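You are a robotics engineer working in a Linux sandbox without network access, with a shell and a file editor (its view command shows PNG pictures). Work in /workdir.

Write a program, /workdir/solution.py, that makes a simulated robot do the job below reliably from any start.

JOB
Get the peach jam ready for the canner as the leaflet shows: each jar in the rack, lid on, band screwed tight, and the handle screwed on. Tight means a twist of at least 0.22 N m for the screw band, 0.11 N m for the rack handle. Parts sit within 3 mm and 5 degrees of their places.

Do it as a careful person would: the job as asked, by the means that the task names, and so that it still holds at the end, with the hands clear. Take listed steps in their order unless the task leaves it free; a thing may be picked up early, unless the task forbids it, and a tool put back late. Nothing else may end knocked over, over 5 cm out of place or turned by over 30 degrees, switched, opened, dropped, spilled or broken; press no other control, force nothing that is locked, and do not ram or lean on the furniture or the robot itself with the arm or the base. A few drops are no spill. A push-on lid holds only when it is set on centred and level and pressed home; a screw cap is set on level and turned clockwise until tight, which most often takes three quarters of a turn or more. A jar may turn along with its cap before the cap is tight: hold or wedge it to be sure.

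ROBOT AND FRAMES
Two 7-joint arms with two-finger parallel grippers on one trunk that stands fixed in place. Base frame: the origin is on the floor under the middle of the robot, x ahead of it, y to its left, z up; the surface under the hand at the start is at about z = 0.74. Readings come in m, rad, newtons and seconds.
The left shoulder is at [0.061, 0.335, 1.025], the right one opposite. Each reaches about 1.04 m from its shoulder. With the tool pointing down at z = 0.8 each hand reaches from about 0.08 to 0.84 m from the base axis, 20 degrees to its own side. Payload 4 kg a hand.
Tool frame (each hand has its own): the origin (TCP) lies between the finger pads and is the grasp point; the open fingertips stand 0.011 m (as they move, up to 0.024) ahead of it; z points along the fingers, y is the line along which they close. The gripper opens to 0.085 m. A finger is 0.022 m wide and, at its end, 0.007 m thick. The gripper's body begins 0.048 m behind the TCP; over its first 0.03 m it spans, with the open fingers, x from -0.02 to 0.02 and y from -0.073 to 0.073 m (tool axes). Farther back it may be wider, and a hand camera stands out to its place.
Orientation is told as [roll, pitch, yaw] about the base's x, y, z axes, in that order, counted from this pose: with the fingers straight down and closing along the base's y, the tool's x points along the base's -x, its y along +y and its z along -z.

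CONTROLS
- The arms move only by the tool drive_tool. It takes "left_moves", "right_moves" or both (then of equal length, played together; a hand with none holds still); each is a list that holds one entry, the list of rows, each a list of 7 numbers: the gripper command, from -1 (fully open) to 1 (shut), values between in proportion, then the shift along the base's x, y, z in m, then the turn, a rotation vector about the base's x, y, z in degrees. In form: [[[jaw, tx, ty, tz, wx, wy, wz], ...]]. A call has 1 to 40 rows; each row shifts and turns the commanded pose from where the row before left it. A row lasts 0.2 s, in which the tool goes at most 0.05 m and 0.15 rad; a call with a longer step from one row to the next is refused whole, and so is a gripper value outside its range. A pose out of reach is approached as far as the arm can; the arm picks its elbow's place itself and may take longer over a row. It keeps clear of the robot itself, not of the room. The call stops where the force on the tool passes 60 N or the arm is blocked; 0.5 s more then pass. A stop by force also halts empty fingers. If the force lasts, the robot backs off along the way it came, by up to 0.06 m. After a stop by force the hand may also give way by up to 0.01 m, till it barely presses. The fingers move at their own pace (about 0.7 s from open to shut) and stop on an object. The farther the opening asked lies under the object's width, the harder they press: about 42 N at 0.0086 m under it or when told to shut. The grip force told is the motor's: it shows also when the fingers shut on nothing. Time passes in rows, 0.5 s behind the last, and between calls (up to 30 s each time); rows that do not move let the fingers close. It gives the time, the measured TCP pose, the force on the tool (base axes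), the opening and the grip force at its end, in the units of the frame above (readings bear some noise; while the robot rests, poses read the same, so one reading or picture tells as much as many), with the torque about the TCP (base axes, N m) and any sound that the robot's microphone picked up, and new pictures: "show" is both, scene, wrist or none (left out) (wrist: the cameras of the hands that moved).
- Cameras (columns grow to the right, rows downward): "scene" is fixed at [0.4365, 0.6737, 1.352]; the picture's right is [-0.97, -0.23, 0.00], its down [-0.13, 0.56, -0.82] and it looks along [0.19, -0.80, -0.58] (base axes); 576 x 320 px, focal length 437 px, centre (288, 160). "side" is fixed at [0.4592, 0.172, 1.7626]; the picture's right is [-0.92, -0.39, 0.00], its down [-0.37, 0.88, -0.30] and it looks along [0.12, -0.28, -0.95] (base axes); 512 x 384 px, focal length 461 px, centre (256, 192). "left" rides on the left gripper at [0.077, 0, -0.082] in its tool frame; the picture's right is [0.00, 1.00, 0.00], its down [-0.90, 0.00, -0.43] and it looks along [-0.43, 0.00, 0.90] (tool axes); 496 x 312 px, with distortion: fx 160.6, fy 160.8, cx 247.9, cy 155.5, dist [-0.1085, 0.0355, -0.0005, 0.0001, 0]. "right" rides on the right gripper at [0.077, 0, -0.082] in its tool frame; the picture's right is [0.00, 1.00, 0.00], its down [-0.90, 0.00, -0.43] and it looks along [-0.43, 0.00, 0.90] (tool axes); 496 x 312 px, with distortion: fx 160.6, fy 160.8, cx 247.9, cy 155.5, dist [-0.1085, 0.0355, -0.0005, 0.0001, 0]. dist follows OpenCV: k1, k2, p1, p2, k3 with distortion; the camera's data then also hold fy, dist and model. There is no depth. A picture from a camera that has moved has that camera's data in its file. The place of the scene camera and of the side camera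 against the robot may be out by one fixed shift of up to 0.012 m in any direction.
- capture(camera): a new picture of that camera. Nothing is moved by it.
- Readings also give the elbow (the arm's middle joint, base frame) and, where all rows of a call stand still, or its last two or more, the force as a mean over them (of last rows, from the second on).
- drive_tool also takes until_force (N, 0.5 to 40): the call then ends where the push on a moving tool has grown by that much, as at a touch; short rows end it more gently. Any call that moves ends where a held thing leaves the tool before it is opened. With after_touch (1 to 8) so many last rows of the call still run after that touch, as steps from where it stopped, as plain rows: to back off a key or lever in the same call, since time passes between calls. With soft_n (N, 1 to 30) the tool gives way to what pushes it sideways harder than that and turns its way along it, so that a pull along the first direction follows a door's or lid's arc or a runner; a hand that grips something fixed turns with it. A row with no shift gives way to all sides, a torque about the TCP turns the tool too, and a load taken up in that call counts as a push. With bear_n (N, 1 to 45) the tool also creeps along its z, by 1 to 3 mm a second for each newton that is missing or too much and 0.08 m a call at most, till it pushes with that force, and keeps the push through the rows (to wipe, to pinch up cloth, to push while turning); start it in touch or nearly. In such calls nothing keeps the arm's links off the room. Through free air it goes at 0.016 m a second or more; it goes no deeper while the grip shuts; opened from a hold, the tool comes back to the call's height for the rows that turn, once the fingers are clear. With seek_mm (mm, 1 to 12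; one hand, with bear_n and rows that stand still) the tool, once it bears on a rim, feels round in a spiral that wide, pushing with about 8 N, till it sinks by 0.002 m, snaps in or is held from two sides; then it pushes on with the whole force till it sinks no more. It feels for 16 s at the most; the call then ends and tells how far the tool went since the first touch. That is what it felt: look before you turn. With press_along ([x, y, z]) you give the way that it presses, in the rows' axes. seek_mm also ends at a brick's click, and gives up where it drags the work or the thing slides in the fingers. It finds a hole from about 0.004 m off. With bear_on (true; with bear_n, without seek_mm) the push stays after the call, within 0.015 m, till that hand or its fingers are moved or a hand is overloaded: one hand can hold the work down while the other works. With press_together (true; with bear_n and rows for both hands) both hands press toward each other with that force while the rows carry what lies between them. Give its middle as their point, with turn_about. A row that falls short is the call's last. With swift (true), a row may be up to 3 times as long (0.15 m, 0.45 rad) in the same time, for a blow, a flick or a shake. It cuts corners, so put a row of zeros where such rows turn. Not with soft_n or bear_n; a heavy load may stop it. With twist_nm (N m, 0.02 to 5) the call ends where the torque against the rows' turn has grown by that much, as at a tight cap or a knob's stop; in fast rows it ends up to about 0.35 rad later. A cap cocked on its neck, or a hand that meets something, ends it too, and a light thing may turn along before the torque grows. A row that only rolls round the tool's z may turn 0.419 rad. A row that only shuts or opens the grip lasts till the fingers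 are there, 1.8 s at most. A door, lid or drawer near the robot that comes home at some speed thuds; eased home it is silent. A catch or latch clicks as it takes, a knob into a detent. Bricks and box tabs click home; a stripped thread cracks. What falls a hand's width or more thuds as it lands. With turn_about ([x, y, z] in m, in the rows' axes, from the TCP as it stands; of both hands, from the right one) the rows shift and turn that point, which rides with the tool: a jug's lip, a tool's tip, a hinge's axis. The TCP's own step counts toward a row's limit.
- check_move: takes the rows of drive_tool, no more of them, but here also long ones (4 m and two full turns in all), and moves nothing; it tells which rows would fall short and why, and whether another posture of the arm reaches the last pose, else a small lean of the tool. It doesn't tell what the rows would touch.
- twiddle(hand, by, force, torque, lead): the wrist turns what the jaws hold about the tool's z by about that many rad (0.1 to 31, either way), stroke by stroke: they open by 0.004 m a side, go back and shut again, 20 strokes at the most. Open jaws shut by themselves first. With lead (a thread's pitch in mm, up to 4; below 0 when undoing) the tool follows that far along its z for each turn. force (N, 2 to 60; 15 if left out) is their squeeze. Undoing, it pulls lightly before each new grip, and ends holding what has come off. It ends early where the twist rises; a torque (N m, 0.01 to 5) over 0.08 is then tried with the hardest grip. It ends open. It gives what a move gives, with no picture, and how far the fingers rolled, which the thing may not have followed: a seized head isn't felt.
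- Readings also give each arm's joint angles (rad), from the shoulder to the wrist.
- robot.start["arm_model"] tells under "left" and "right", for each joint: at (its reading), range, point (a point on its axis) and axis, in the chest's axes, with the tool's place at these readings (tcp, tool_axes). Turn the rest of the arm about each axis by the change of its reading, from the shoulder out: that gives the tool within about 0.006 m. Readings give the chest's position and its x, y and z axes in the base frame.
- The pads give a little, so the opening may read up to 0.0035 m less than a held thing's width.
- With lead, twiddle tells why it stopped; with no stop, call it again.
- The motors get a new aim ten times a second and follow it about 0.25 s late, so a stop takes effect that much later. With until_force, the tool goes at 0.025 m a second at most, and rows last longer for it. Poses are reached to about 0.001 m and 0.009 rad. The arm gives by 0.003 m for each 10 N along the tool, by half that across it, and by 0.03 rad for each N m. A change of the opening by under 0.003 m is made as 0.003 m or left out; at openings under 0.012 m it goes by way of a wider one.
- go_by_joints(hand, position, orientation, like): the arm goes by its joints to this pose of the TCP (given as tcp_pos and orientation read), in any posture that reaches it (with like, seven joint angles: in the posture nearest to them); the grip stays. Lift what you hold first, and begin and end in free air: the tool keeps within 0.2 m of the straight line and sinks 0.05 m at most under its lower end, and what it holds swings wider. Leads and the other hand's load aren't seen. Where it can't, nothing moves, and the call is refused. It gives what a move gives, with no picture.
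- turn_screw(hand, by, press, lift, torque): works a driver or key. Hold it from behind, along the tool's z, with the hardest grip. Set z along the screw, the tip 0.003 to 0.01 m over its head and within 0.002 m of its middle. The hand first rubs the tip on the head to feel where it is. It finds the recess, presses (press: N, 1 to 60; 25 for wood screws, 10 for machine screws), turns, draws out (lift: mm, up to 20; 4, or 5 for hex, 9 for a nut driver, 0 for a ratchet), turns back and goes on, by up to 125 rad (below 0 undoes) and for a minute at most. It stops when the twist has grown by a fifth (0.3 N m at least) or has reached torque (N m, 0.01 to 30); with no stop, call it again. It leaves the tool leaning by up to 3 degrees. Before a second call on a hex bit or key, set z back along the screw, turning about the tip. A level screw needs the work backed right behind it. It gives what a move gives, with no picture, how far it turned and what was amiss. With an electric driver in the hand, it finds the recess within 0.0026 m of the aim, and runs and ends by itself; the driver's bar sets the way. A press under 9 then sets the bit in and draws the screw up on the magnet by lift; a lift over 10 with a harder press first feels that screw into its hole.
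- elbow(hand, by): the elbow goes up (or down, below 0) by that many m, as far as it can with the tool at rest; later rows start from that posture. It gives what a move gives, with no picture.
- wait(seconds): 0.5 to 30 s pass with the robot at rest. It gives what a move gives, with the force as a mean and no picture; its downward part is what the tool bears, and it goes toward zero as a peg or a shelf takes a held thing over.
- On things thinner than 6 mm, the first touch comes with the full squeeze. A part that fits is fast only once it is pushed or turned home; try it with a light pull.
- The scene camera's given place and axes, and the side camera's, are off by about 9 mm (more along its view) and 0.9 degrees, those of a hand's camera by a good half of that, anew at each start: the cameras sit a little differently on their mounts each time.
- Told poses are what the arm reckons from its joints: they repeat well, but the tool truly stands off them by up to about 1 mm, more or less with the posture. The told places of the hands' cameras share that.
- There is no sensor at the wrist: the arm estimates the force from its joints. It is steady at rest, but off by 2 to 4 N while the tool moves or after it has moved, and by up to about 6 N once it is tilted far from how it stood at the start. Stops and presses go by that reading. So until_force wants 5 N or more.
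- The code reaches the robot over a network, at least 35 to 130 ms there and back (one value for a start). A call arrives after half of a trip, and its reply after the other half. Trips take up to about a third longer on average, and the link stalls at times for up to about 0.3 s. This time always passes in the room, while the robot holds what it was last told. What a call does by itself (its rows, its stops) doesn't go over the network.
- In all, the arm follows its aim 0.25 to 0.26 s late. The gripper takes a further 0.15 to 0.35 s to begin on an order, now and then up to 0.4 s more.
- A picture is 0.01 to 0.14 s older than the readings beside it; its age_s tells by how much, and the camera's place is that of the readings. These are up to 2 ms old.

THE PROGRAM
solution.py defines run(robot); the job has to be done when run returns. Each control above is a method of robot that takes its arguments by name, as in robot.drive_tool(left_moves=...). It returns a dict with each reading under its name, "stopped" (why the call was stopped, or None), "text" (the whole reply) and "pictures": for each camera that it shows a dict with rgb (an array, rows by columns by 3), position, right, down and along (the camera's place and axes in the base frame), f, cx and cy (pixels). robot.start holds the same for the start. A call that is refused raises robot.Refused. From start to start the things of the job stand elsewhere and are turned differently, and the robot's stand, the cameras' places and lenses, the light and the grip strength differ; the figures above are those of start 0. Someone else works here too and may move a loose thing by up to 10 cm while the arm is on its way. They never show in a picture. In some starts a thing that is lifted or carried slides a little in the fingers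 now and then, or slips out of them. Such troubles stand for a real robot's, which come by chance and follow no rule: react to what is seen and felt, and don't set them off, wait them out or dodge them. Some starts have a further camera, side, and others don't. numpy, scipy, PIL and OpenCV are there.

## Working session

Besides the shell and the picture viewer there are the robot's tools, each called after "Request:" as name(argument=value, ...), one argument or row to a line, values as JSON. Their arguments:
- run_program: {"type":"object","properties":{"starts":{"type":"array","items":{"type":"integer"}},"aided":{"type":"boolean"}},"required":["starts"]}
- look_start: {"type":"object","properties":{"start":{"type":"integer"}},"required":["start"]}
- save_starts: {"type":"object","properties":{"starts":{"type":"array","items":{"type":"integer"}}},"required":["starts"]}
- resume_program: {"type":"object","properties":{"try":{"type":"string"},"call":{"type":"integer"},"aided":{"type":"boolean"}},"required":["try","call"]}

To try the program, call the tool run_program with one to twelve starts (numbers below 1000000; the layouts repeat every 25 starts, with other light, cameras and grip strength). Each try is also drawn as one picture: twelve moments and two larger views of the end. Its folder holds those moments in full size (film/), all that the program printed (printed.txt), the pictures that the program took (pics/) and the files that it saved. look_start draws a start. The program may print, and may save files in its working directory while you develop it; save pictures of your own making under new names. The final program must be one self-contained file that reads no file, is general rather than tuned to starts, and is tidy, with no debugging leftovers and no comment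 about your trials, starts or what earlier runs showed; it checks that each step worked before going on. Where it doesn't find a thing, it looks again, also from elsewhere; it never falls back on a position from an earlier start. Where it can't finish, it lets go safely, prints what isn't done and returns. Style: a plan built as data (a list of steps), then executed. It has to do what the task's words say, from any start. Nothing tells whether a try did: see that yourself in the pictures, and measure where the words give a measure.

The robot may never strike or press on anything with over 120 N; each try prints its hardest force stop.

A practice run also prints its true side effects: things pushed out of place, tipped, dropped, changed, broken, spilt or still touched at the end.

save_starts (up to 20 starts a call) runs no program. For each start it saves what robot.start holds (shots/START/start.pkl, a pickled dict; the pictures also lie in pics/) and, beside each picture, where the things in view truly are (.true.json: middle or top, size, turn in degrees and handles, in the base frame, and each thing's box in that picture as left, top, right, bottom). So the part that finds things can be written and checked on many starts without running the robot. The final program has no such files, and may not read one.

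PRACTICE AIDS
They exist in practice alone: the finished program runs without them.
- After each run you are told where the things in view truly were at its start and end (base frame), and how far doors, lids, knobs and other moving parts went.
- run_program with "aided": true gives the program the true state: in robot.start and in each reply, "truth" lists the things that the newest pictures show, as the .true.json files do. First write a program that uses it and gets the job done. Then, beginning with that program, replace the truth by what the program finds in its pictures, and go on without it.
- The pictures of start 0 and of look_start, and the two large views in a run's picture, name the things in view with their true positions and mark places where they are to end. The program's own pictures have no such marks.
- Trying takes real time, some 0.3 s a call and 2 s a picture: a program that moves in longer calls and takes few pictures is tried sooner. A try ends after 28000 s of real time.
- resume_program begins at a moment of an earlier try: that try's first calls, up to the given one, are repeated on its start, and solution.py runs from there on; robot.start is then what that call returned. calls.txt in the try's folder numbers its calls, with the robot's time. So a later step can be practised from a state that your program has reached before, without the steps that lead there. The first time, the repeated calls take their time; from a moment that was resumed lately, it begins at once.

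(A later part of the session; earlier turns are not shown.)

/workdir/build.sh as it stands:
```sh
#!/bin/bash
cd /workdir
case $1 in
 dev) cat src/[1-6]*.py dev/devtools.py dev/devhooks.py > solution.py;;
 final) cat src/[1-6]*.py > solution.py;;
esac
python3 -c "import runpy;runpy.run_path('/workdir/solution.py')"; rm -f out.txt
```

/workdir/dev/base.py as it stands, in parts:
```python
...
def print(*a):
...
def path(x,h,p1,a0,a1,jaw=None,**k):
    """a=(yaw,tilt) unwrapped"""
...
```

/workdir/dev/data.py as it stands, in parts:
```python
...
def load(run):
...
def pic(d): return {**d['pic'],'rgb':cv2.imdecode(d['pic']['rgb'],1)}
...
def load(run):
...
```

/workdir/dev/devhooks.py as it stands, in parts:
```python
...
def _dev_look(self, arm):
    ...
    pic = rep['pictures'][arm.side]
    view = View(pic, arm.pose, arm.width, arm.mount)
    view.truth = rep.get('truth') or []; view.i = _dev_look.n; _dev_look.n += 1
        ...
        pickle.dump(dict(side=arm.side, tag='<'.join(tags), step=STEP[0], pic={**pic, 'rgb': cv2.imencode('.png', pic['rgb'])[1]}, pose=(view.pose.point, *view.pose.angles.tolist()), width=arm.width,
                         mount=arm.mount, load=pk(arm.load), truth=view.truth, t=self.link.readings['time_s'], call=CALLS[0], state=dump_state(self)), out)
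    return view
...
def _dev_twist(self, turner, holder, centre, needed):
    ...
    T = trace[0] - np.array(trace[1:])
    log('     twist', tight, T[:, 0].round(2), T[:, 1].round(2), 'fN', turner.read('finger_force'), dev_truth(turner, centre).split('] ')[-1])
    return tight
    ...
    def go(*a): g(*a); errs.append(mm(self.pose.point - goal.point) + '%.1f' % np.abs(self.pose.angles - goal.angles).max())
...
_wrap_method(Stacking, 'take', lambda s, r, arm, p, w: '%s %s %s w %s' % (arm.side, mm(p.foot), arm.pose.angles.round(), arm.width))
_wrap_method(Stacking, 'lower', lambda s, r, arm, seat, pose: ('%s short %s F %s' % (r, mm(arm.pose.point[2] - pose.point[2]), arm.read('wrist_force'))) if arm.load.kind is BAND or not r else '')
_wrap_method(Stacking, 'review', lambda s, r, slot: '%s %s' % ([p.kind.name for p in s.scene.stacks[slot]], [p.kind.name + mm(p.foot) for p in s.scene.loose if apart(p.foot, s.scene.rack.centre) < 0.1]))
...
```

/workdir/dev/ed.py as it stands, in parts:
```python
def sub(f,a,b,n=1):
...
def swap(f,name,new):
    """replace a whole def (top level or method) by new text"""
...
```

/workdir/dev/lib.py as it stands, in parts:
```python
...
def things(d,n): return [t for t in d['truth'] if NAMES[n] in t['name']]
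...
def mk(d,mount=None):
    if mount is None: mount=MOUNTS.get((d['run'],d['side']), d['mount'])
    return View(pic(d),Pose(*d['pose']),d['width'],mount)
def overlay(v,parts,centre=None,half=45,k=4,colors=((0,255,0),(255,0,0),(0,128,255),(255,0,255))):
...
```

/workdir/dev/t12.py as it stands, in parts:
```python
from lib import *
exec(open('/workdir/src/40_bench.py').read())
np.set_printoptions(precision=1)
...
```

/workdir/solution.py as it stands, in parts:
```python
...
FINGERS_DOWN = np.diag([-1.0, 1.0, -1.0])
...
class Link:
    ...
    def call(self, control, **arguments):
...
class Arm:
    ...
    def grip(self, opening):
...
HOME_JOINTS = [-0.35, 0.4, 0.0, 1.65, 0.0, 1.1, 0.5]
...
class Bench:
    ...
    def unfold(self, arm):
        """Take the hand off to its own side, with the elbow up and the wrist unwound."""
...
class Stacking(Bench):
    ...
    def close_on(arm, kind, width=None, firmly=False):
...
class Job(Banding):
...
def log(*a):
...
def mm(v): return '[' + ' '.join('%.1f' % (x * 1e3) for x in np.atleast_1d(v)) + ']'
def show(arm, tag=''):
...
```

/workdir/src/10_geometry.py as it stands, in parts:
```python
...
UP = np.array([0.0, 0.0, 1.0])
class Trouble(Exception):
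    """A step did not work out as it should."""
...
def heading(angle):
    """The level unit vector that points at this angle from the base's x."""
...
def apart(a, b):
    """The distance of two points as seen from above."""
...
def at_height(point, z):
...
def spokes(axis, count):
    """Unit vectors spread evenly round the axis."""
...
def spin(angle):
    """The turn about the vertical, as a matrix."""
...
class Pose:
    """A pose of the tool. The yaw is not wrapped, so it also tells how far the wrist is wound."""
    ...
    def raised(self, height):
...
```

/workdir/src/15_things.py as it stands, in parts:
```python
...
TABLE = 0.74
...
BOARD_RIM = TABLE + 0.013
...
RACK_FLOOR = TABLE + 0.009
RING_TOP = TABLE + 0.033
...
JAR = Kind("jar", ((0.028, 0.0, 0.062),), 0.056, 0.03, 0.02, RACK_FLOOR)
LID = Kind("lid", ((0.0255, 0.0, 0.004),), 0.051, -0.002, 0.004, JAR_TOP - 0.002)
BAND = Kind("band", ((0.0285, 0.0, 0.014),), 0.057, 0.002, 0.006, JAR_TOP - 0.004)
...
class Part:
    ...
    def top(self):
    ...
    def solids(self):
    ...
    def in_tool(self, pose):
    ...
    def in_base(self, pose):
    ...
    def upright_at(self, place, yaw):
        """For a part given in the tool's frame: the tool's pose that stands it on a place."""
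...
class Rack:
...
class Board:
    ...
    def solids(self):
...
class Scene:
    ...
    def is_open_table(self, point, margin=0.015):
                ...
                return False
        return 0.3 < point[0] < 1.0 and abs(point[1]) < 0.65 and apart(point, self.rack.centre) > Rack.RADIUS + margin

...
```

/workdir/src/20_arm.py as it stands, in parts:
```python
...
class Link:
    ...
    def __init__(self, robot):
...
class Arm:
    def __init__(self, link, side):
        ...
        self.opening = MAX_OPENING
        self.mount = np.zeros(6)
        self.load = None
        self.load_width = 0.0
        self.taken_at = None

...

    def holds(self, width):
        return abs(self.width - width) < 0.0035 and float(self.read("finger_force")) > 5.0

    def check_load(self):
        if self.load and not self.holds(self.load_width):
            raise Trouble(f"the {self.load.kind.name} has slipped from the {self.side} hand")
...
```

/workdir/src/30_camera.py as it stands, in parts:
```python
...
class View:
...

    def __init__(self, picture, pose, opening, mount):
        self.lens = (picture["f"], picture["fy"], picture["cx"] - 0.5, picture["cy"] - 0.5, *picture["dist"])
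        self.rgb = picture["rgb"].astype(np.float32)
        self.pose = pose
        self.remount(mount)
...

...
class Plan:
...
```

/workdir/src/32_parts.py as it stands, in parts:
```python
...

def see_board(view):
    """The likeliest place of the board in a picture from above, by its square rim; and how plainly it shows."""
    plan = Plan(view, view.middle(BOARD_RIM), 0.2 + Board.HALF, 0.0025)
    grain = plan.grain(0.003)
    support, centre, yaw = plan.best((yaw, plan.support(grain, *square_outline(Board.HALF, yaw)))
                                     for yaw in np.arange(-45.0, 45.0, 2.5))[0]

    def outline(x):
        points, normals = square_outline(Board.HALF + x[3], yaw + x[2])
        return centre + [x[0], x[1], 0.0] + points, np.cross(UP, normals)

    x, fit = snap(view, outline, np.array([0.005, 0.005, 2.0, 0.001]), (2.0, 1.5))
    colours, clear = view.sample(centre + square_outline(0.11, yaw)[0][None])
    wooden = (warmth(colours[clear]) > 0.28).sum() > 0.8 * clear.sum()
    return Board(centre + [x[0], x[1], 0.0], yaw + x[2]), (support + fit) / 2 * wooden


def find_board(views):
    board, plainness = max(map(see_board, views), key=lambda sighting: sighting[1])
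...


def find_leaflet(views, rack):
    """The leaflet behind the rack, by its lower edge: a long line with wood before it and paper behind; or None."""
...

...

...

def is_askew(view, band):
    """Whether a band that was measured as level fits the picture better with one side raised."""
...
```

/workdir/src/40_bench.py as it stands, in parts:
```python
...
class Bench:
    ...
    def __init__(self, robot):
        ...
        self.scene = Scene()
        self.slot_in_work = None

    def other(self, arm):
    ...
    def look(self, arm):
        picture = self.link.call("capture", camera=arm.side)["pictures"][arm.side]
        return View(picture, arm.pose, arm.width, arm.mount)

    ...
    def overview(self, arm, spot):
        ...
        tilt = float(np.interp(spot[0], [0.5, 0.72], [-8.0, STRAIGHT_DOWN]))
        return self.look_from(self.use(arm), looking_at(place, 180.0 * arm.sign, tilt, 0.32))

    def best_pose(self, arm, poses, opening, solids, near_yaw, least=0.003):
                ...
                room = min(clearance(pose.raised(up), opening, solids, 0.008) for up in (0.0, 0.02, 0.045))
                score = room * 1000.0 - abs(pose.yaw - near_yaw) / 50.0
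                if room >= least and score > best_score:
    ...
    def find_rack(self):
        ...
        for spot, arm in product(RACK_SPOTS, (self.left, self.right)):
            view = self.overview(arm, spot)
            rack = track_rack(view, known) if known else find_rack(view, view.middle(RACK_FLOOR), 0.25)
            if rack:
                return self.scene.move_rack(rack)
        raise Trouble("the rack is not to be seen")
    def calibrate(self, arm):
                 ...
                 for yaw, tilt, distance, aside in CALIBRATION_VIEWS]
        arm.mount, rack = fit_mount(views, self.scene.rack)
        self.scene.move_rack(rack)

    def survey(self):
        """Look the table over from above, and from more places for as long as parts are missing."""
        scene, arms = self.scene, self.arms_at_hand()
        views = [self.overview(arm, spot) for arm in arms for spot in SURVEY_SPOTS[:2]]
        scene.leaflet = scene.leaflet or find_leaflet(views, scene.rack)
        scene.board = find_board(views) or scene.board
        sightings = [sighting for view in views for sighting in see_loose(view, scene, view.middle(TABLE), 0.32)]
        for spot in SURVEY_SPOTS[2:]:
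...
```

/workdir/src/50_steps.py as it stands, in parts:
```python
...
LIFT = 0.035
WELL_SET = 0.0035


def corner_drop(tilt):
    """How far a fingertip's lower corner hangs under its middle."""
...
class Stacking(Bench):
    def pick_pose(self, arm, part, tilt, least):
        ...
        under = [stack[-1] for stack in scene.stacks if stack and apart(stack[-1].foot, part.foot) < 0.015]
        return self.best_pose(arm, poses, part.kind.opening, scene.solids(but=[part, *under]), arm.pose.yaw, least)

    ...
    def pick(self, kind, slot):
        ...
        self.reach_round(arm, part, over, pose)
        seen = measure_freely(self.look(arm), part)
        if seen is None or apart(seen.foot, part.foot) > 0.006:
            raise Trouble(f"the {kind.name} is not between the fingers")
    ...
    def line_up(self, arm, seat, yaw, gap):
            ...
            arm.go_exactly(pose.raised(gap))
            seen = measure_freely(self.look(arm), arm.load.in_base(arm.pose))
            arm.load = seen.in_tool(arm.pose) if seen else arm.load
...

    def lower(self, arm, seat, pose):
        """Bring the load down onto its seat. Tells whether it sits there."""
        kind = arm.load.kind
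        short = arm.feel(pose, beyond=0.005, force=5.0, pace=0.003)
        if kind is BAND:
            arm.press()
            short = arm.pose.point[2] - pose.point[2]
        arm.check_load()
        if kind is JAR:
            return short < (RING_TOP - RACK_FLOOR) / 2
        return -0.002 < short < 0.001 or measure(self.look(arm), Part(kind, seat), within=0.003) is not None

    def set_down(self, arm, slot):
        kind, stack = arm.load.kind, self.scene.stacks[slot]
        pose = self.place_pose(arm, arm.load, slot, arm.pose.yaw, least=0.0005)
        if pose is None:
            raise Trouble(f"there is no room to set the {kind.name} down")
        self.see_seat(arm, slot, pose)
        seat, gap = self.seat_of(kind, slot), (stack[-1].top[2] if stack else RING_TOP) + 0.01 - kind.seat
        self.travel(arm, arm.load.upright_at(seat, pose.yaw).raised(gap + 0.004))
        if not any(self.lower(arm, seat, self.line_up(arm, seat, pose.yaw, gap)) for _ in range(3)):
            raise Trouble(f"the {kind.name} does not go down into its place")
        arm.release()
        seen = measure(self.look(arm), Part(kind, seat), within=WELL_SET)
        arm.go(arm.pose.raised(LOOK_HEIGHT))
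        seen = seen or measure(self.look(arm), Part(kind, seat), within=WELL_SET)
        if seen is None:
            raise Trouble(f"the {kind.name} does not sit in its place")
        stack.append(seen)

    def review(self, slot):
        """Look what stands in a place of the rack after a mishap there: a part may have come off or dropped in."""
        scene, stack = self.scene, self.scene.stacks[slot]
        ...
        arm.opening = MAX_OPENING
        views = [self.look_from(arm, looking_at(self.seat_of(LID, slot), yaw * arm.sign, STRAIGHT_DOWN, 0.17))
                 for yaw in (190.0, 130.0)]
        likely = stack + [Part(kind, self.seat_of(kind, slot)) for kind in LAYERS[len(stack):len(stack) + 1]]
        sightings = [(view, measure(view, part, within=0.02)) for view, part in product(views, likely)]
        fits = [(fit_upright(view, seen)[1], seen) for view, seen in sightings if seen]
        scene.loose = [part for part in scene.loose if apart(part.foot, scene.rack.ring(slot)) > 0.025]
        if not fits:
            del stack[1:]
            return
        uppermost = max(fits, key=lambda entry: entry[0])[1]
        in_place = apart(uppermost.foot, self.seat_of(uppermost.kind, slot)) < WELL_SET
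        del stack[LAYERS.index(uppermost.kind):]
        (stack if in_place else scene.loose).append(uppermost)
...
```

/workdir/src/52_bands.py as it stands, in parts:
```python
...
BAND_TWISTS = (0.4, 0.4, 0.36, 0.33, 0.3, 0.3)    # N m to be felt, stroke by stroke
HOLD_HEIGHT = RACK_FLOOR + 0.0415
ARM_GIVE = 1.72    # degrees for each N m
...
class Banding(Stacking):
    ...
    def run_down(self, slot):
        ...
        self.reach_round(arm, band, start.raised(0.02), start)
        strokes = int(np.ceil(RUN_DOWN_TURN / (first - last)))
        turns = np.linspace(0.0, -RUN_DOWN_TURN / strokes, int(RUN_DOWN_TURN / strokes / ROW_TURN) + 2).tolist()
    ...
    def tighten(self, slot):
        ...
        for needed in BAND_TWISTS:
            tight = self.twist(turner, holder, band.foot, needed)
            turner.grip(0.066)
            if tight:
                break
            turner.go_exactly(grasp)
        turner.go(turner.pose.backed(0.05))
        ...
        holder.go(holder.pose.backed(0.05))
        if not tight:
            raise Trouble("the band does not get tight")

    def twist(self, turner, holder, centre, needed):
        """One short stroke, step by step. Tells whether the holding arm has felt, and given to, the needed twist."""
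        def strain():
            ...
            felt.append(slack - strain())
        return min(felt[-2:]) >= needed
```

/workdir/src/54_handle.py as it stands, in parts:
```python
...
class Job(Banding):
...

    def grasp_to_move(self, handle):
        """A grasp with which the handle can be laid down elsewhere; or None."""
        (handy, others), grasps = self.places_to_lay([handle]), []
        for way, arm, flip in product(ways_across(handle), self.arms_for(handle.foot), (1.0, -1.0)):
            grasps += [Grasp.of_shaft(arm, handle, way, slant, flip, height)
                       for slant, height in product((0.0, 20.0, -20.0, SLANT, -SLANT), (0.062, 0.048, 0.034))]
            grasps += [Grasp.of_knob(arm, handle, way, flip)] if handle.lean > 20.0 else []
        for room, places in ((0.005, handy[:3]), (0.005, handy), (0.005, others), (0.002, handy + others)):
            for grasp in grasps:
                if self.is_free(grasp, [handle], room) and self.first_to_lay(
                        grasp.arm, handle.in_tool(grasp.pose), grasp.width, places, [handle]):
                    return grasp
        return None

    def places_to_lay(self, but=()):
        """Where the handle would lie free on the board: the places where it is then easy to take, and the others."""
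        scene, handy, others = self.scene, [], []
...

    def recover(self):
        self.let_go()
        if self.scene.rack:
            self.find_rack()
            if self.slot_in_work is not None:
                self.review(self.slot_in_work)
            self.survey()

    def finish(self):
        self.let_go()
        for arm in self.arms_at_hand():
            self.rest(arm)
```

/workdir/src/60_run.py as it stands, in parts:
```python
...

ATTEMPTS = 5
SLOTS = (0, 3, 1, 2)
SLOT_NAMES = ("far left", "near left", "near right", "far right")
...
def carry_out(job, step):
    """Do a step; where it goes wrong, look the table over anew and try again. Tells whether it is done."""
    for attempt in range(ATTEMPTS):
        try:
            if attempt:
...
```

```bash
cd /workdir && python3 - <<'EOF'
import sys; sys.path.insert(0,'dev')
from ed import sub, swap
# --- camera: white balance
F='src/30_camera.py'
sub(F,'''    def __init__(self, picture, pose, opening, mount):
        self.lens = (picture["f"], picture["fy"], picture["cx"] - 0.5, picture["cy"] - 0.5, *picture["dist"])
        self.rgb = picture["rgb"].astype(np.float32)
''','''    def __init__(self, picture, pose, opening, mount, cast):
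        self.lens = (picture["f"], picture["fy"], picture["cx"] - 0.5, picture["cy"] - 0.5, *picture["dist"])
        self.rgb = (picture["rgb"] * np.exp(cast * np.array([-0.5, 0.0, 0.5]))).astype(np.float32)
''')
open(F,'a').write('''

def colour_cast(views, rack):
    """How much warmer the rack's bare steel looks in these views than it does in plain light."""
    steel = np.array([rack.centre + radius * spokes(UP, 60) for radius in (0.015, 0.034, 0.054, 0.074)])
    samples = [view.sample(steel) for view in views]
    return float(np.mean([np.median(warmth(colours[clear])) for colours, clear in samples if clear.any()])) - 0.1
''')
F='src/20_arm.py'
sub(F,'''        self.mount = np.zeros(6)
''','''        self.mount = np.zeros(6)
        self.cast = 0.0
''')
swap(F,'holds','''    def holds(self, width):
        """Whether something of this width keeps the fingers apart."""
        resisted = float(self.read("finger_force")) > 5.0 or self.width > self.opening + 0.002
        return resisted and abs(self.width - width) < 0.0035
''')
F='src/32_parts.py'
swap(F,'see_board','''def see_board(view):
    """The likeliest place of the board in a picture from above, by its square rim; and how plainly it shows."""
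    plan = Plan(view, view.middle(BOARD_RIM), 0.2 + Board.HALF, 0.0025)
    grain = plan.grain(0.003)
    support, centre, yaw = plan.best((yaw, plan.support(grain, *square_outline(Board.HALF, yaw)))
                                     for yaw in np.arange(-45.0, 45.0, 2.5))[0]

    def outline(x):
        points, normals = square_outline(Board.HALF + x[3], yaw + x[2])
        return centre + [x[0], x[1], 0.0] + points, np.cross(UP, normals)

    x, fit = snap(view, outline, np.array([0.005, 0.005, 2.0, 0.001]), (2.0, 1.5))
    return Board(centre + [x[0], x[1], 0.0], yaw + x[2]), (support + fit) / 2
''')
s=open(F).read(); a=s.index('def find_board'); b=s.index('def find_leaflet'); open(F,'w').write(s[:a]+s[b:])
F='src/40_bench.py'
sub(F,'''View(picture, arm.pose, arm.width, arm.mount)''','''View(picture, arm.pose, arm.width, arm.mount, arm.cast)''')
sub(F,'''        arm.mount, rack = fit_mount(views, self.scene.rack)
''','''        arm.mount, rack = fit_mount(views, self.scene.rack)
        arm.cast += colour_cast(views, rack)
''')
sub(F,'''    def survey(self):''','''    def find_board(self, views):
        """Look from straight above wherever these views seem to show the board. Tells the further views."""
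        scene, closer = self.scene, []
        for guess, plainness in sorted(map(see_board, views), key=lambda sighting: -sighting[1]):
            if plainness > 0.55 and scene.is_open_table(guess.centre, margin=0.08):
                arm = self.arms_for(guess.centre)[0]
                closer.append(self.overview(arm, (guess.centre[0] - 0.02, guess.centre[1] * arm.sign)))
                board, plainness = see_board(closer[-1])
                if plainness > 0.78 and apart(board.centre, guess.centre) < 0.02:
                    scene.board = board
                    break
        return closer

    def survey(self):''')
sub(F,'''        scene.board = find_board(views) or scene.board
''','''        views += self.find_board(views)
''')
sub(F,'''                view = self.overview(arm, spot)
                scene.board = scene.board or find_board([view])
                sightings += see_loose(view, scene, view.middle(TABLE), 0.32)
''','''                views.append(self.overview(arm, spot))
                sightings += see_loose(views[-1], scene, views[-1].middle(TABLE), 0.32)
''')
sub('src/15_things.py','abs(point[1]) < 0.65','abs(point[1]) < 0.62')
sub('dev/devhooks.py','View(pic, arm.pose, arm.width, arm.mount)','View(pic, arm.pose, arm.width, arm.mount, arm.cast)')
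sub('dev/devhooks.py','mount=arm.mount, load','mount=arm.mount, cast=arm.cast, load')
sub('dev/lib.py',"return View(pic(d),Pose(*d['pose']),d['width'],mount)","return View(pic(d),Pose(*d['pose']),d['width'],mount,d['cast'] if 'cast' in d else cast_of(d))")
open('dev/lib.py','a').write('''
_CAST={}
def cast_of(d):
    k=(d['run'],d['side'])
    if k not in _CAST:
        C=[x for x in load(d['run']) if x['side']==d['side'] and 'calibrate' in x['tag'] and things(x,'rack')][-5:]
        _CAST[k]=colour_cast([mk({**x,'cast':0.0},x['mount']) for x in C],Rack(at_height(np.array(things(C[-1],'rack')[0]['centre']),RACK_FLOOR),0)) if C else 0.0
    return _CAST[k]
''')
EOF
cat dev/devtools.py | head -60
cd dev && cat > t26.py <<'EOF'
from lib import *
import sys
runs=[os.path.basename(r) for r in sorted(glob.glob('/workdir/runs/027_*'))]
for r in runs:
    D=load(r); out=[]
    for d in D:
        if 'survey' in d['tag'] and d['step'].startswith('5'):
            v=mk(d,d['mount']); b,pl=see_board(v); t=[t for x in D for t in things(x,'board')][0]
            ok=apart(b.centre,t['centre'])<0.008
            if pl>0.55 or ok: out.append('%s%.2f'%(d['side'][0],pl)+('' if ok else ' FALSE%s'%b.centre[:2].round(2)))
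    print(r,out)
EOF
python3 t26.py
```

```text
# ---- development only ----
import pickle, sys, time, traceback, base64
np.set_printoptions(precision=4, suppress=True, linewidth=200)
_out = open('out.txt', 'w')
def log(*a):
    _out.write(' '.join(str(b) for b in a) + '\n'); _out.flush()
def mm(v): return '[' + ' '.join('%.1f' % (x * 1e3) for x in np.atleast_1d(v)) + ']'
def show(arm, tag=''):
    p = arm.pose; L = arm.link.readings
    log(tag, arm.side, 't', L['time_s'], p.point, p.angles.round(1), 'F', arm.read('wrist_force'), 'T', arm.read('torque'), 'w', arm.width, L[arm.side + '_finger_force'], 'j', arm.read('joint angles').round(1))
KINDS = {k.name: k for k in (JAR, LID, BAND, HANDLE, STUD)}
NAMES = {'jar': 'jam jar', 'lid': 'flat canning lid', 'band': 'screw band', 'handle': 'rack handle', 'rack': 'canning rack', 'stud': 'canning rack'}
pk = lambda p: None if p is None else (p.kind.name, p.foot.copy(), p.axis.copy())
unpk = lambda p: None if p is None else Part(KINDS[p[0]], np.array(p[1]), np.array(p[2]))
def dump_state(job):
    s = job.scene; f = lambda o: None if o is None else tuple(vars(o).values())
    return dict(rack=f(s.rack), board=f(s.board), leaflet=f(s.leaflet), loose=[pk(p) for p in s.loose], stacks=[[pk(p) for p in t] for t in s.stacks], mounted=[pk(p) for p in s.mounted],
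                arms=[(a.opening, a.mount) for a in (job.left, job.right)])
def restore_state(job, d):
    s = job.scene; f = lambda c, o: None if o is None else c(*o)
    s.rack, s.board, s.leaflet = f(Rack, d['rack']), f(Board, d['board']), f(Box, d['leaflet'])
    s.loose = [unpk(p) for p in d['loose']]; s.stacks = [[unpk(p) for p in t] for t in d['stacks']]; s.mounted = [unpk(p) for p in d['mounted']]
    for a, (o, m) in zip((job.left, job.right), d['arms']): a.opening, a.mount = o, m
027_start11 ['r0.92', 'r0.84', 'r0.84', 'r0.90', 'l0.90', 'l0.61 FALSE[0.99 0.2 ]', 'r0.88', 'l0.85']
027_start12 ['r0.87', 'r0.89', 'l0.67 FALSE[0.8  0.66]', 'r0.91']
027_start14 ['r0.92', 'r0.89', 'l0.63 FALSE[0.98 0.15]']
027_start16 ['r0.87', 'r0.90', 'l0.63 FALSE[0.58 0.38]', 'r0.83']
027_start17 ['r0.89', 'r0.86', 'l0.59 FALSE[0.69 0.17]', 'l0.71 FALSE[0.97 0.02]']
027_start20 ['r0.82', 'r0.84', 'l0.55 FALSE[0.59 0.03]', 'l0.71 FALSE[0.97 0.1 ]']
027_start21 ['r0.89', 'r0.71', 'l0.58 FALSE[0.63 0.03]', 'l0.75 FALSE[0.76 0.71]', 'r0.90', 'r0.90', 'l0.61 FALSE[ 0.24 -0.04]', 'l0.56 FALSE[0.88 0.12]', 'r0.90', 'l0.58 FALSE[0.53 0.28]', 'r0.94']
027_start4 ['r0.87', 'r0.85', 'l0.58 FALSE[0.29 0.29]', 'l0.67 FALSE[0.58 0.28]', 'l0.63 FALSE[0.8  0.71]', 'r0.88']
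027_start5 ['r0.87', 'r0.78', 'l0.62 FALSE[0.52 0.17]', 'l0.75 FALSE[0.76 0.66]', 'r0.88', 'r0.87']
027_start6 ['r0.88', 'r0.85', 'l0.57 FALSE[0.68 0.22]', 'l0.72 FALSE[0.98 0.12]']
027_start8 ['r0.89', 'r0.86', 'l0.59 FALSE[0.58 0.38]', 'l0.73 FALSE[0.92 0.23]', 'r0.76', 'r0.88', 'l0.80']
027_start9 ['r0.92', 'r0.85', 'l0.59 FALSE[0.96 0.21]']
```

```bash
cd /workdir && python3 - <<'EOF'
import sys; sys.path.insert(0,'dev')
from ed import sub, swap
sub('dev/devtools.py','(a.opening, a.mount) for a','(a.opening, a.mount, a.cast) for a')
sub('dev/devtools.py','''for a, (o, m) in zip((job.left, job.right), d['arms']): a.opening, a.mount = o, m''','''for a, (o, m, *c) in zip((job.left, job.right), d['arms']): a.opening, a.mount, a.cast = o, m, (c or [0.0])[0]
    job.surveyed = s.board is not None''')
F='src/40_bench.py'
swap(F,'find_board','''    def find_board(self, views):
        """Find the board with the help of one more view, from straight above its likeliest place. Tells all views."""
        def likeliest(sightings):
            return max((entry for entry in sightings if self.scene.is_open_table(entry[0].centre, margin=0.08)),
                       key=lambda entry: entry[1], default=(None, 0.0))

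        board, plainness = likeliest(map(see_board, views))
        if board:
            arm = self.arms_for(board.centre)[0]
            views = [*views, self.overview(arm, (board.centre[0] - 0.02, board.centre[1] * arm.sign))]
            board, plainness = likeliest([(board, plainness), see_board(views[-1])])
        if plainness > 0.74:
            self.scene.board = board
        return views
''')
sub(F,'views += self.find_board(views)','views = self.find_board(views)')
sub(F,'''                views.append(self.overview(arm, spot))
                sightings += see_loose(views[-1], scene, views[-1].middle(TABLE), 0.32)
''','''                view = self.overview(arm, spot)
                sightings += see_loose(view, scene, view.middle(TABLE), 0.32)
''')
sub(F,'''        scene, arms = self.scene, self.arms_at_hand()
''','''        scene, arms, self.surveyed = self.scene, self.arms_at_hand(), True
''')
sub(F,'''        self.slot_in_work = None
''','''        self.surveyed = False
        self.slot_in_work = None
        self.variation = 0.0    # how far the hand is turned from its usual way, so that a new attempt differs
''')
sub(F,'looking_at(place, 180.0 * arm.sign, tilt, 0.32)','looking_at(place, 180.0 * arm.sign + self.variation / 4.0, tilt, 0.32)')
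sub(F,'abs(pose.yaw - near_yaw) / 50.0','abs(pose.yaw - near_yaw) / 50.0')

F='src/50_steps.py'
sub(F,'''WELL_SET = 0.0035
''','''WELL_SET = 0.0035
SIDE_SLIP = {JAR: 0.0007, LID: 0.0015, BAND: 0.003}    # how far a held part is likely to slide sideways
AIMS = ((0.0, 0.0), (0.0, 0.0), (0.0, 0.001), (0.0, -0.001), (-0.001, 0.0), (0.001, 0.0))
''')
sub(F,'''        return self.best_pose(arm, poses, part.kind.opening, scene.solids(but=[part, *under]), arm.pose.yaw, least)''',
'''        near_yaw = 180.0 * arm.sign + self.variation if self.variation else arm.pose.yaw
        return self.best_pose(arm, poses, part.kind.opening, scene.solids(but=[part, *under]), near_yaw, least)''')
sub(F,'''        seen = measure_freely(self.look(arm), part)
''','''        seen = measure_freely(self.look(arm), part, leeway=0.005)
''')
sub(F,'measure_freely(self.look(arm), arm.load.in_base(arm.pose))','measure_freely(self.look(arm), arm.load.in_base(arm.pose), SIDE_SLIP[arm.load.kind])')
swap(F,'lower','''    def lower(self, arm, seat, pose):
        """Bring the load down onto its seat. Tells whether it sits there."""
        kind = arm.load.kind
        short = arm.feel(pose, beyond=0.005, force=5.0, pace=0.003)
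        if kind is BAND:
            arm.press()
            short = arm.pose.point[2] - pose.point[2]
        arm.check_load()
        if kind is JAR:
            return short < (RING_TOP - RACK_FLOOR) / 2
        seen = measure_freely(self.look(arm), Part(kind, seat), leeway=0.003)
        if -0.002 < short < 0.0015:
            return seen is None or seen.lean < 6.0
        return seen is not None and seen.lean < 6.0 and np.linalg.norm(seen.foot - seat) < 0.0018
''')
swap(F,'set_down','''    def set_down(self, arm, slot):
        kind, stack = arm.load.kind, self.scene.stacks[slot]
        pose = self.place_pose(arm, arm.load, slot, arm.pose.yaw, least=0.0005)
        if pose is None:
            raise Trouble(f"there is no room to set the {kind.name} down")
        self.see_seat(arm, slot, pose)
        seat, gap = self.seat_of(kind, slot), (stack[-1].top[2] if stack else RING_TOP) + 0.01 - kind.seat
        self.travel(arm, arm.load.upright_at(seat, pose.yaw).raised(gap + 0.004))
        aims = (seat + spin(pose.yaw) @ [*aim, 0.0] for aim in AIMS)
        if not any(self.lower(arm, seat, self.line_up(arm, aim, pose.yaw, gap)) for aim in aims) and kind is JAR:
            raise Trouble("the jar does not go down into its ring")
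        arm.release()
        views = [self.look(arm)]
        arm.go(arm.pose.raised(LOOK_HEIGHT))
        views.append(self.look(arm))
        sightings = [(view, seen) for view in views if (seen := measure(view, Part(kind, seat), within=WELL_SET))]
        if not sightings or any(is_askew(view, seen) for view, seen in sightings):
            raise Trouble(f"the {kind.name} does not sit in its place")
        stack.append(sightings[0][1])
''')
sub(F,'''        fits = [(fit_upright(view, seen)[1], seen) for view, seen in sightings if seen]
''','''        sightings = [(view, seen) for view, seen in sightings if seen]
''')
sub(F,'''        if not fits:
            del stack[1:]
            return
        uppermost = max(fits, key=lambda entry: entry[0])[1]
        in_place = apart(uppermost.foot, self.seat_of(uppermost.kind, slot)) < WELL_SET
''','''        if not sightings:
            del stack[1:]
            return
        uppermost = max(sightings, key=lambda sighting: fit_upright(*sighting)[1])[1]
        askew = any(is_askew(view, seen) for view, seen in sightings if seen.kind is uppermost.kind)
        in_place = not askew and apart(uppermost.foot, self.seat_of(uppermost.kind, slot)) < WELL_SET
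''')
sub(F,'''yaw * arm.sign, STRAIGHT_DOWN, 0.17))
                 for yaw in (190.0, 130.0)]''','''yaw * arm.sign, STRAIGHT_DOWN, 0.17))
                 for yaw in (190.0, 130.0)]''')
F='src/32_parts.py'
swap(F,'is_askew','''def is_askew(view, part):
    """Whether this is a band that was measured as level, but fits the picture better with one side raised."""
    if part.kind is not BAND:
        return False
    guesses = [nudged(part, BAND.height, 0.0, 12.0 * heading(angle)) for angle in range(0, 360, 60)]
    fits = [fit_free(view, guess, np.diag([0.005, 0.005, 0.001]), 8.0 * np.eye(3)[:2]) for guess in guesses]
    seen, fit = max(fits, key=lambda entry: entry[1])
    return seen.lean > 8.0 and fit > fit_upright(view, part)[1] + 0.05
''')
F='src/54_handle.py'
swap(F,'grasp_to_move','''    def grasp_to_move(self, handle):
        """A grasp with which the handle can be laid down elsewhere, by the knob only if need be; or None."""
        handy, others = self.places_to_lay([handle])
        comings = list(product(ways_across(handle), self.arms_for(handle.foot), (1.0, -1.0)))
        holds = list(product((0.0, 20.0, -20.0, SLANT, -SLANT), (0.062, 0.048, 0.034)))
        by_shaft = [Grasp.of_shaft(arm, handle, way, slant, flip, height)
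                    for (way, arm, flip), (slant, height) in product(comings, holds)]
        by_knob = [Grasp.of_knob(arm, handle, way, flip) for way, arm, flip in comings if handle.lean > 20.0]
        wishes = ((0.005, handy[:3]), (0.005, handy), (0.005, others), (0.002, handy + others))
        for grasps, (room, places) in product((by_shaft, by_knob), wishes):
            for grasp in grasps:
                if self.is_free(grasp, [handle], room) and self.first_to_lay(
                        grasp.arm, handle.in_tool(grasp.pose), grasp.width, places, [handle]):
                    return grasp
        return None
''')
swap(F,'recover','''    def recover(self):
        self.let_go()
        for arm in self.arms_at_hand():
            self.rest(arm)
        if self.scene.rack:
            self.find_rack()
        if self.slot_in_work is not None:
            self.review(self.slot_in_work)
        if self.surveyed:
            self.survey()
''')
F='src/60_run.py'
sub(F,'''ATTEMPTS = 5
''','''VARIATIONS = (0.0, 0.0, 60.0, -60.0, 110.0, -110.0)    # one for each attempt at a step
''')
sub(F,'''    for attempt in range(ATTEMPTS):
''','''    for attempt, job.variation in enumerate(VARIATIONS):
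''')
EOF
python3 --version; cat dev/ed.py; sed -n '/def run_down/,/slot_in_work = None/p' src/52_bands.py | head -5
```

```text
Python 3.13.15
def sub(f,a,b,n=1):
    f='/workdir/'+f; s=open(f).read(); assert s.count(a)>=1,('missing',f,a); assert n==0 or s.count(a)==n,(f,a,s.count(a)); open(f,'w').write(s.replace(a,b))
def swap(f,name,new):
    """replace a whole def (top level or method) by new text"""
    import re
    f='/workdir/'+f; L=open(f).read().split('\n')
    idx=[i for i,l in enumerate(L) if re.match(r'\s*def '+name+r'\(',l)]; assert len(idx)==1,(name,idx)
    i=idx[0]; ind=len(L[i])-len(L[i].lstrip()); j=i+1
    while j<len(L) and (not L[j].strip() or len(L[j])-len(L[j].lstrip())>ind): j+=1
    while not L[j-1].strip(): j-=1
    while L[i-1].strip().startswith('@'): i-=1
    L[i:j]=new.strip('\n').split('\n'); open(f,'w').write('\n'.join(L))
    def run_down(self, slot):
        """Turn the band down its thread, pressing on it so that the jar stays still."""
        self.fill(slot, BAND)
        band = self.scene.stacks[slot][-1]
        arm, tilt, first, last = self.plan_strokes(slot)
```

```bash
cd /workdir && python3 - <<'EOF'
import sys; sys.path.insert(0,'dev')
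from ed import sub, swap
F='src/60_run.py'
sub(F,'''    for attempt, job.variation in enumerate(VARIATIONS):
''','''    for attempt, variation in enumerate(VARIATIONS):
        job.variation = variation
''')
F='src/52_bands.py'
sub(F,'''HOLD_HEIGHT =''','''LOOSE_TWIST = 0.12
HOLD_HEIGHT =''')
sub(F,'''    def run_down(self, slot):
        """Turn the band down its thread, pressing on it so that the jar stays still."""
''','''    def run_down(self, slot, afresh=False):
        """Turn the band down its thread, pressing on it so that the jar stays still.

        Afresh, it is first lifted to the start of the thread, in case it has slipped past it.
        """
''')
sub(F,'''        strokes = int(np.ceil(RUN_DOWN_TURN''','''        if afresh:
            self.close_on(arm, BAND)
            arm.go(start.raised(BAND_TRAVEL + 0.003))
            arm.feel(start, beyond=0.003, force=5.0)
            band.foot = lowered(band, 0.0).foot
        strokes = int(np.ceil(RUN_DOWN_TURN''')
sub(F,'''            tight = self.twist(turner, holder, band.foot, needed)
            turner.grip(0.066)
            if tight:
                break
''','''            felt = self.twist(turner, holder, band.foot, needed)
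            turner.grip(0.066)
            if not LOOSE_TWIST < felt < needed:
                break
''')
sub(F,'''        if not tight:
            raise Trouble("the band does not get tight")
''','''        self.rest(turner)
        self.rest(holder)
        if felt <= LOOSE_TWIST:
            self.run_down(slot, afresh=True)
        if felt < needed:
            raise Trouble("the band is not tight yet")
''')
sub(F,'''        """One short stroke, step by step. Tells whether the holding arm has felt, and given to, the needed twist."""''','''        """One short stroke, step by step up to the needed twist. Tells the most that the holding arm felt twice running."""''')
sub(F,'''        return min(felt[-2:]) >= needed''','''        return max(map(min, felt, felt[1:]))''')
sub('dev/devhooks.py',"log('     twist', tight,","log('     twist', round(tight, 2),")
sub('dev/devhooks.py',"('%s short %s F %s' % (r, mm(arm.pose.point[2] - pose.point[2]), arm.read('wrist_force')))","('%s off %s F %s' % (r, mm((arm.pose.point - pose.point) @ spin(pose.yaw)), arm.read('wrist_force')))")
EOF
./build.sh dev; cat >> solution.py <<'EOF'

def run(robot):
    job = Job(robot); R = job.right
    job.unfold(job.left); job.unfold(R); show(R, 'home')
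    def go(p, yaw, tilt):
        try: R.go(Pose(np.array(p), yaw, tilt))
        except Trouble as t: log(t)
        show(R, 'at %s %s' % (yaw, tilt))
    def joints(tag, like, pose=R.home):
        try:
            rpy = Rotation.from_matrix(pose.axes @ FINGERS_DOWN).as_euler('xyz').tolist()
            r = job.link.call('go_by_joints', hand='right', position=pose.point.tolist(), orientation=rpy, like=like); log(r['text'][:300].replace('\n', ' | '))
        except Trouble as t: log(t)
        show(R, tag)
    go([0.55, 0.0, 0.93], -300, 44); go([0.6, 0.05, 0.93], -320, 48); go([0.62, -0.1, 0.93], -180, -40); go([0.55, -0.25, 0.96], -180, 0); go(R.home.point, -170, 0)
    joints('direct', HOME_JOINTS)
    joints('flip', [-0.35, 0.4, 0.0, 1.65, -2.9, -1.1, -2.7])
    joints('unflip', HOME_JOINTS)
    go([0.5, -0.45, 1.0], -180, -60)
    joints('flip2', [-0.35, 0.4, 0.0, 1.65, -2.9, -1.1, -2.7])
    joints('unflip2', HOME_JOINTS)
    log(robot.check_move(right_moves=[[[0, 0.1, 0, 0, 0, 0, 170], [0, 0, 0, 0, 0, 0, 100]]])['text'])
EOF
```

```text
(no output)
```

Request:
run_program(
  starts=[16],
)

```text
start 16: the program ran to its end; ended at 97 s after 16 calls; force stops 0; side effects: none; picture: runs/028_start16/film.png
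truly, at the start (base frame, m): small canning rack middle [0.664, 0.126, 0.757], turned -96.0 degrees; little peach jam jar middle [0.65, 0.395, 0.775], turned -90.0 degrees; flat canning lid middle [0.537, -0.072, 0.763], turned -90.0 degrees; little peach jam jar middle [0.65, 0.305, 0.775], turned -90.0 degrees; flat canning lid middle [0.537, -0.15, 0.763], turned -90.0 degrees; little peach jam jar middle [0.56, 0.395, 0.775], turned -90.0 degrees; flat canning lid middle [0.615, -0.072, 0.763], turned -90.0 degrees; little peach jam jar middle [0.56, 0.305, 0.775], turned -90.0 degrees; flat canning lid middle [0.615, -0.15, 0.763], turned -90.0 degrees; screw band middle [0.56, -0.333, 0.747], turned -81.0 degrees; screw band middle [0.781, -0.231, 0.747], turned -160.0 degrees; screw band middle [0.693, -0.072, 0.755], turned -90.0 degrees; screw band middle [0.693, -0.15, 0.755], turned -90.0 degrees; rack handle middle [0.693, -0.228, 0.805], turned -90.0 degrees; lid drying board middle [0.615, -0.15, 0.753], turned -90.0 degrees; blue enamel jar tray middle [0.605, 0.35, 0.745], turned -90.0 degrees
truly, at the end (base frame, m): small canning rack middle [0.664, 0.126, 0.757], turned -96.0 degrees; little peach jam jar middle [0.65, 0.395, 0.775], turned -90.0 degrees; flat canning lid middle [0.537, -0.072, 0.763], turned -90.0 degrees; little peach jam jar middle [0.65, 0.305, 0.775], turned -90.0 degrees; flat canning lid middle [0.537, -0.15, 0.763], turned -90.0 degrees; little peach jam jar middle [0.56, 0.395, 0.775], turned -90.0 degrees; flat canning lid middle [0.615, -0.072, 0.763], turned -90.0 degrees; little peach jam jar middle [0.56, 0.305, 0.775], turned -90.0 degrees; flat canning lid middle [0.615, -0.15, 0.763], turned -90.0 degrees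; screw band middle [0.56, -0.333, 0.747], turned -81.0 degrees; screw band middle [0.781, -0.231, 0.747], turned -160.0 degrees; screw band middle [0.693, -0.072, 0.755], turned -90.0 degrees; screw band middle [0.693, -0.15, 0.755], turned -90.0 degrees; rack handle middle [0.693, -0.228, 0.805], turned -90.0 degrees; blue enamel jar tray middle [0.605, 0.35, 0.745], turned -90.0 degrees; lid middle [0.6, 0.81, 1.01], turned 90.0 degrees
```

```bash
cd /workdir; cat runs/028_start16/out.txt 2>/dev/null | cut -c1-400 | head -60; ls runs/028_start16; wc -l src/*.py
```

```text
home right t 15.4 [ 0.4699 -0.4806  0.96  ] [-170.1    0.2    0.1] F [-1.2  2.3 -0.9] T [-0.34 -0.15  0.06] w 0.0853 0.2 j [-0.4  0.4 -0.   1.7  0.   1.1  0.5]
at -300 44 right t 19.8 [0.5492 0.0001 0.9296] [-300.2   43.8    0.1] F [-3.   0.7 -3.5] T [ 0.11 -0.81 -0.38] w 0.0853 0.1 j [ 0.3  0.5 -0.2  1.9 -1.4  0.4 -1.2]
at -320 48 right t 21.5 [0.6    0.0511 0.9297] [-319.9   48.1   -0.3] F [-2.6  1.2 -5.2] T [ 0.25 -0.9  -0.14] w 0.0853 0.1 j [ 0.7  0.6  0.1  1.9 -2.3  0.2 -0.8]
at -180 -40 right t 27.8 [ 0.6208 -0.1011  0.9295] [-179.9  -40.1    0. ] F [-1.4  2.  -2.7] T [-0.18 -0.53 -0.26] w 0.0853 0.1 j [-0.2  0.9 -1.3  1.8 -1.4 -1.2  1.4]
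at -180 0 right t 29.5 [ 0.5504 -0.25    0.9612] [-180.    -0.3    0. ] F [ 0.7  2.2 -0.3] T [-0.43  0.09 -0.05] w 0.0853 0.0 j [-0.5  1.  -1.5  1.4 -2.2 -1.6  2.2]
at -170 0 right t 31.5 [ 0.4697 -0.4803  0.9589] [-170.2    0.5   -0.2] F [ 0.   3.  -0.6] T [-0.42 -0.05 -0.09] w 0.0853 0.1 j [-1.1  1.  -1.7  1.6 -2.1 -1.6  2.7]
time_s: 42.2 | left_tcp_pos: [0.4698, 0.4802, 0.96] | left_orientation: [0.0, 0.002, 2.965] | left_wrist_force: [-0.2, -2.2, 1.2] | left_torque: [0.26, 0.04, -0.01] | left_width: 0.0853 | left_finger_force: 0.2 | left_joint angles: [-0.335, 0.382, 0.028, 1.67, -0.014, 1.087, 0.545] | left_elbow: [0.207, 0.3868, 1.4
direct right t 42.2 [ 0.4699 -0.4805  0.9601] [-170.    -0.     0.1] F [-0.2  2.4 -0.4] T [-0.29 -0.12 -0.04] w 0.0853 0.0 j [-0.3  0.4  0.   1.7 -0.   1.1  0.5]
time_s: 54.6 | left_tcp_pos: [0.4698, 0.4802, 0.96] | left_orientation: [0.0, 0.002, 2.965] | left_wrist_force: [-0.9, -0.5, -0.4] | left_torque: [0.09, -0.01, 0.06] | left_width: 0.0853 | left_finger_force: 0.0 | left_joint angles: [-0.335, 0.382, 0.028, 1.67, -0.014, 1.087, 0.545] | left_elbow: [0.207, 0.3868, 1.
flip right t 54.6 [ 0.4697 -0.4804  0.9601] [-170.2    0.1    0. ] F [ 0.1  1.1 -0.4] T [-0.36  0.01  0.03] w 0.0853 0.2 j [-0.5  0.4 -0.2  1.7 -3.1 -1.1 -2.7]
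time_s: 66.8 | left_tcp_pos: [0.4698, 0.4802, 0.96] | left_orientation: [0.0, 0.002, 2.965] | left_wrist_force: [-0.7, -0.9, -0.8] | left_torque: [0.14, -0.08, 0.06] | left_width: 0.0853 | left_finger_force: 0.1 | left_joint angles: [-0.335, 0.382, 0.028, 1.67, -0.014, 1.087, 0.545] | left_elbow: [0.207, 0.3868, 1.
unflip right t 66.8 [ 0.4698 -0.4797  0.96  ] [-170.2   -0.1    0.1] F [0.5 1.9 0.8] T [-0.18 -0.04  0.  ] w 0.0853 0.2 j [-0.4  0.4 -0.   1.7  0.   1.1  0.5]
at -180 -60 right t 70.3 [ 0.5009 -0.4504  0.9992] [180.1 -60.    0.1] F [-2.   2.  -4.4] T [ 0.12 -0.73 -0.27] w 0.0853 0.1 j [-0.8  0.2 -0.2  2.5 -2.3  0.7  2.8]
time_s: 86.9 | left_tcp_pos: [0.4702, 0.4801, 0.9598] | left_orientation: [0.0, 0.002, 2.965] | left_wrist_force: [-1.8, 0.5, 0.6] | left_torque: [-0.11, -0.23, -0.05] | left_width: 0.0853 | left_finger_force: 0.1 | left_joint angles: [-0.335, 0.382, 0.028, 1.669, -0.014, 1.087, 0.545] | left_elbow: [0.207, 0.3868,
flip2 right t 86.9 [ 0.4699 -0.4806  0.9598] [-170.1   -0.3    0. ] F [ 0.5  1.5 -0.2] T [-0.08  0.11 -0.02] w 0.0853 0.0 j [-0.5  0.4 -0.2  1.7 -3.1 -1.1 -2.7]
time_s: 97.4 | left_tcp_pos: [0.4701, 0.4801, 0.9598] | left_orientation: [0.0, 0.002, 2.965] | left_wrist_force: [-0.7, 0.4, 0.2] | left_torque: [-0.08, -0.06, -0.01] | left_width: 0.0853 | left_finger_force: 0.1 | left_joint angles: [-0.335, 0.382, 0.028, 1.669, -0.014, 1.087, 0.545] | left_elbow: [0.207, 0.3868,
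unflip2 right t 97.4 [ 0.4695 -0.4803  0.96  ] [-170.1   -0.2   -0.1] F [0.9 1.9 0.5] T [-0.3   0.14  0.12] w 0.0853 0.0 j [-0.4  0.4 -0.   1.7  0.   1.1  0.5]
right hand would fall short: row 2 (row 2: joint 6, 7 at its end (1 is at the shoulder); short by 0.001 m and 1.257 rad; another posture of the arm reaches the last pose)
calls.txt
film
film.png
out.txt
pics
printed.txt
solution.py
  246 src/10_geometry.py
  218 src/15_things.py
  175 src/20_arm.py
  286 src/30_camera.py
  330 src/32_parts.py
  170 src/40_bench.py
  226 src/50_steps.py
  159 src/52_bands.py
  267 src/54_handle.py
   58 src/60_run.py
 2135 total
```

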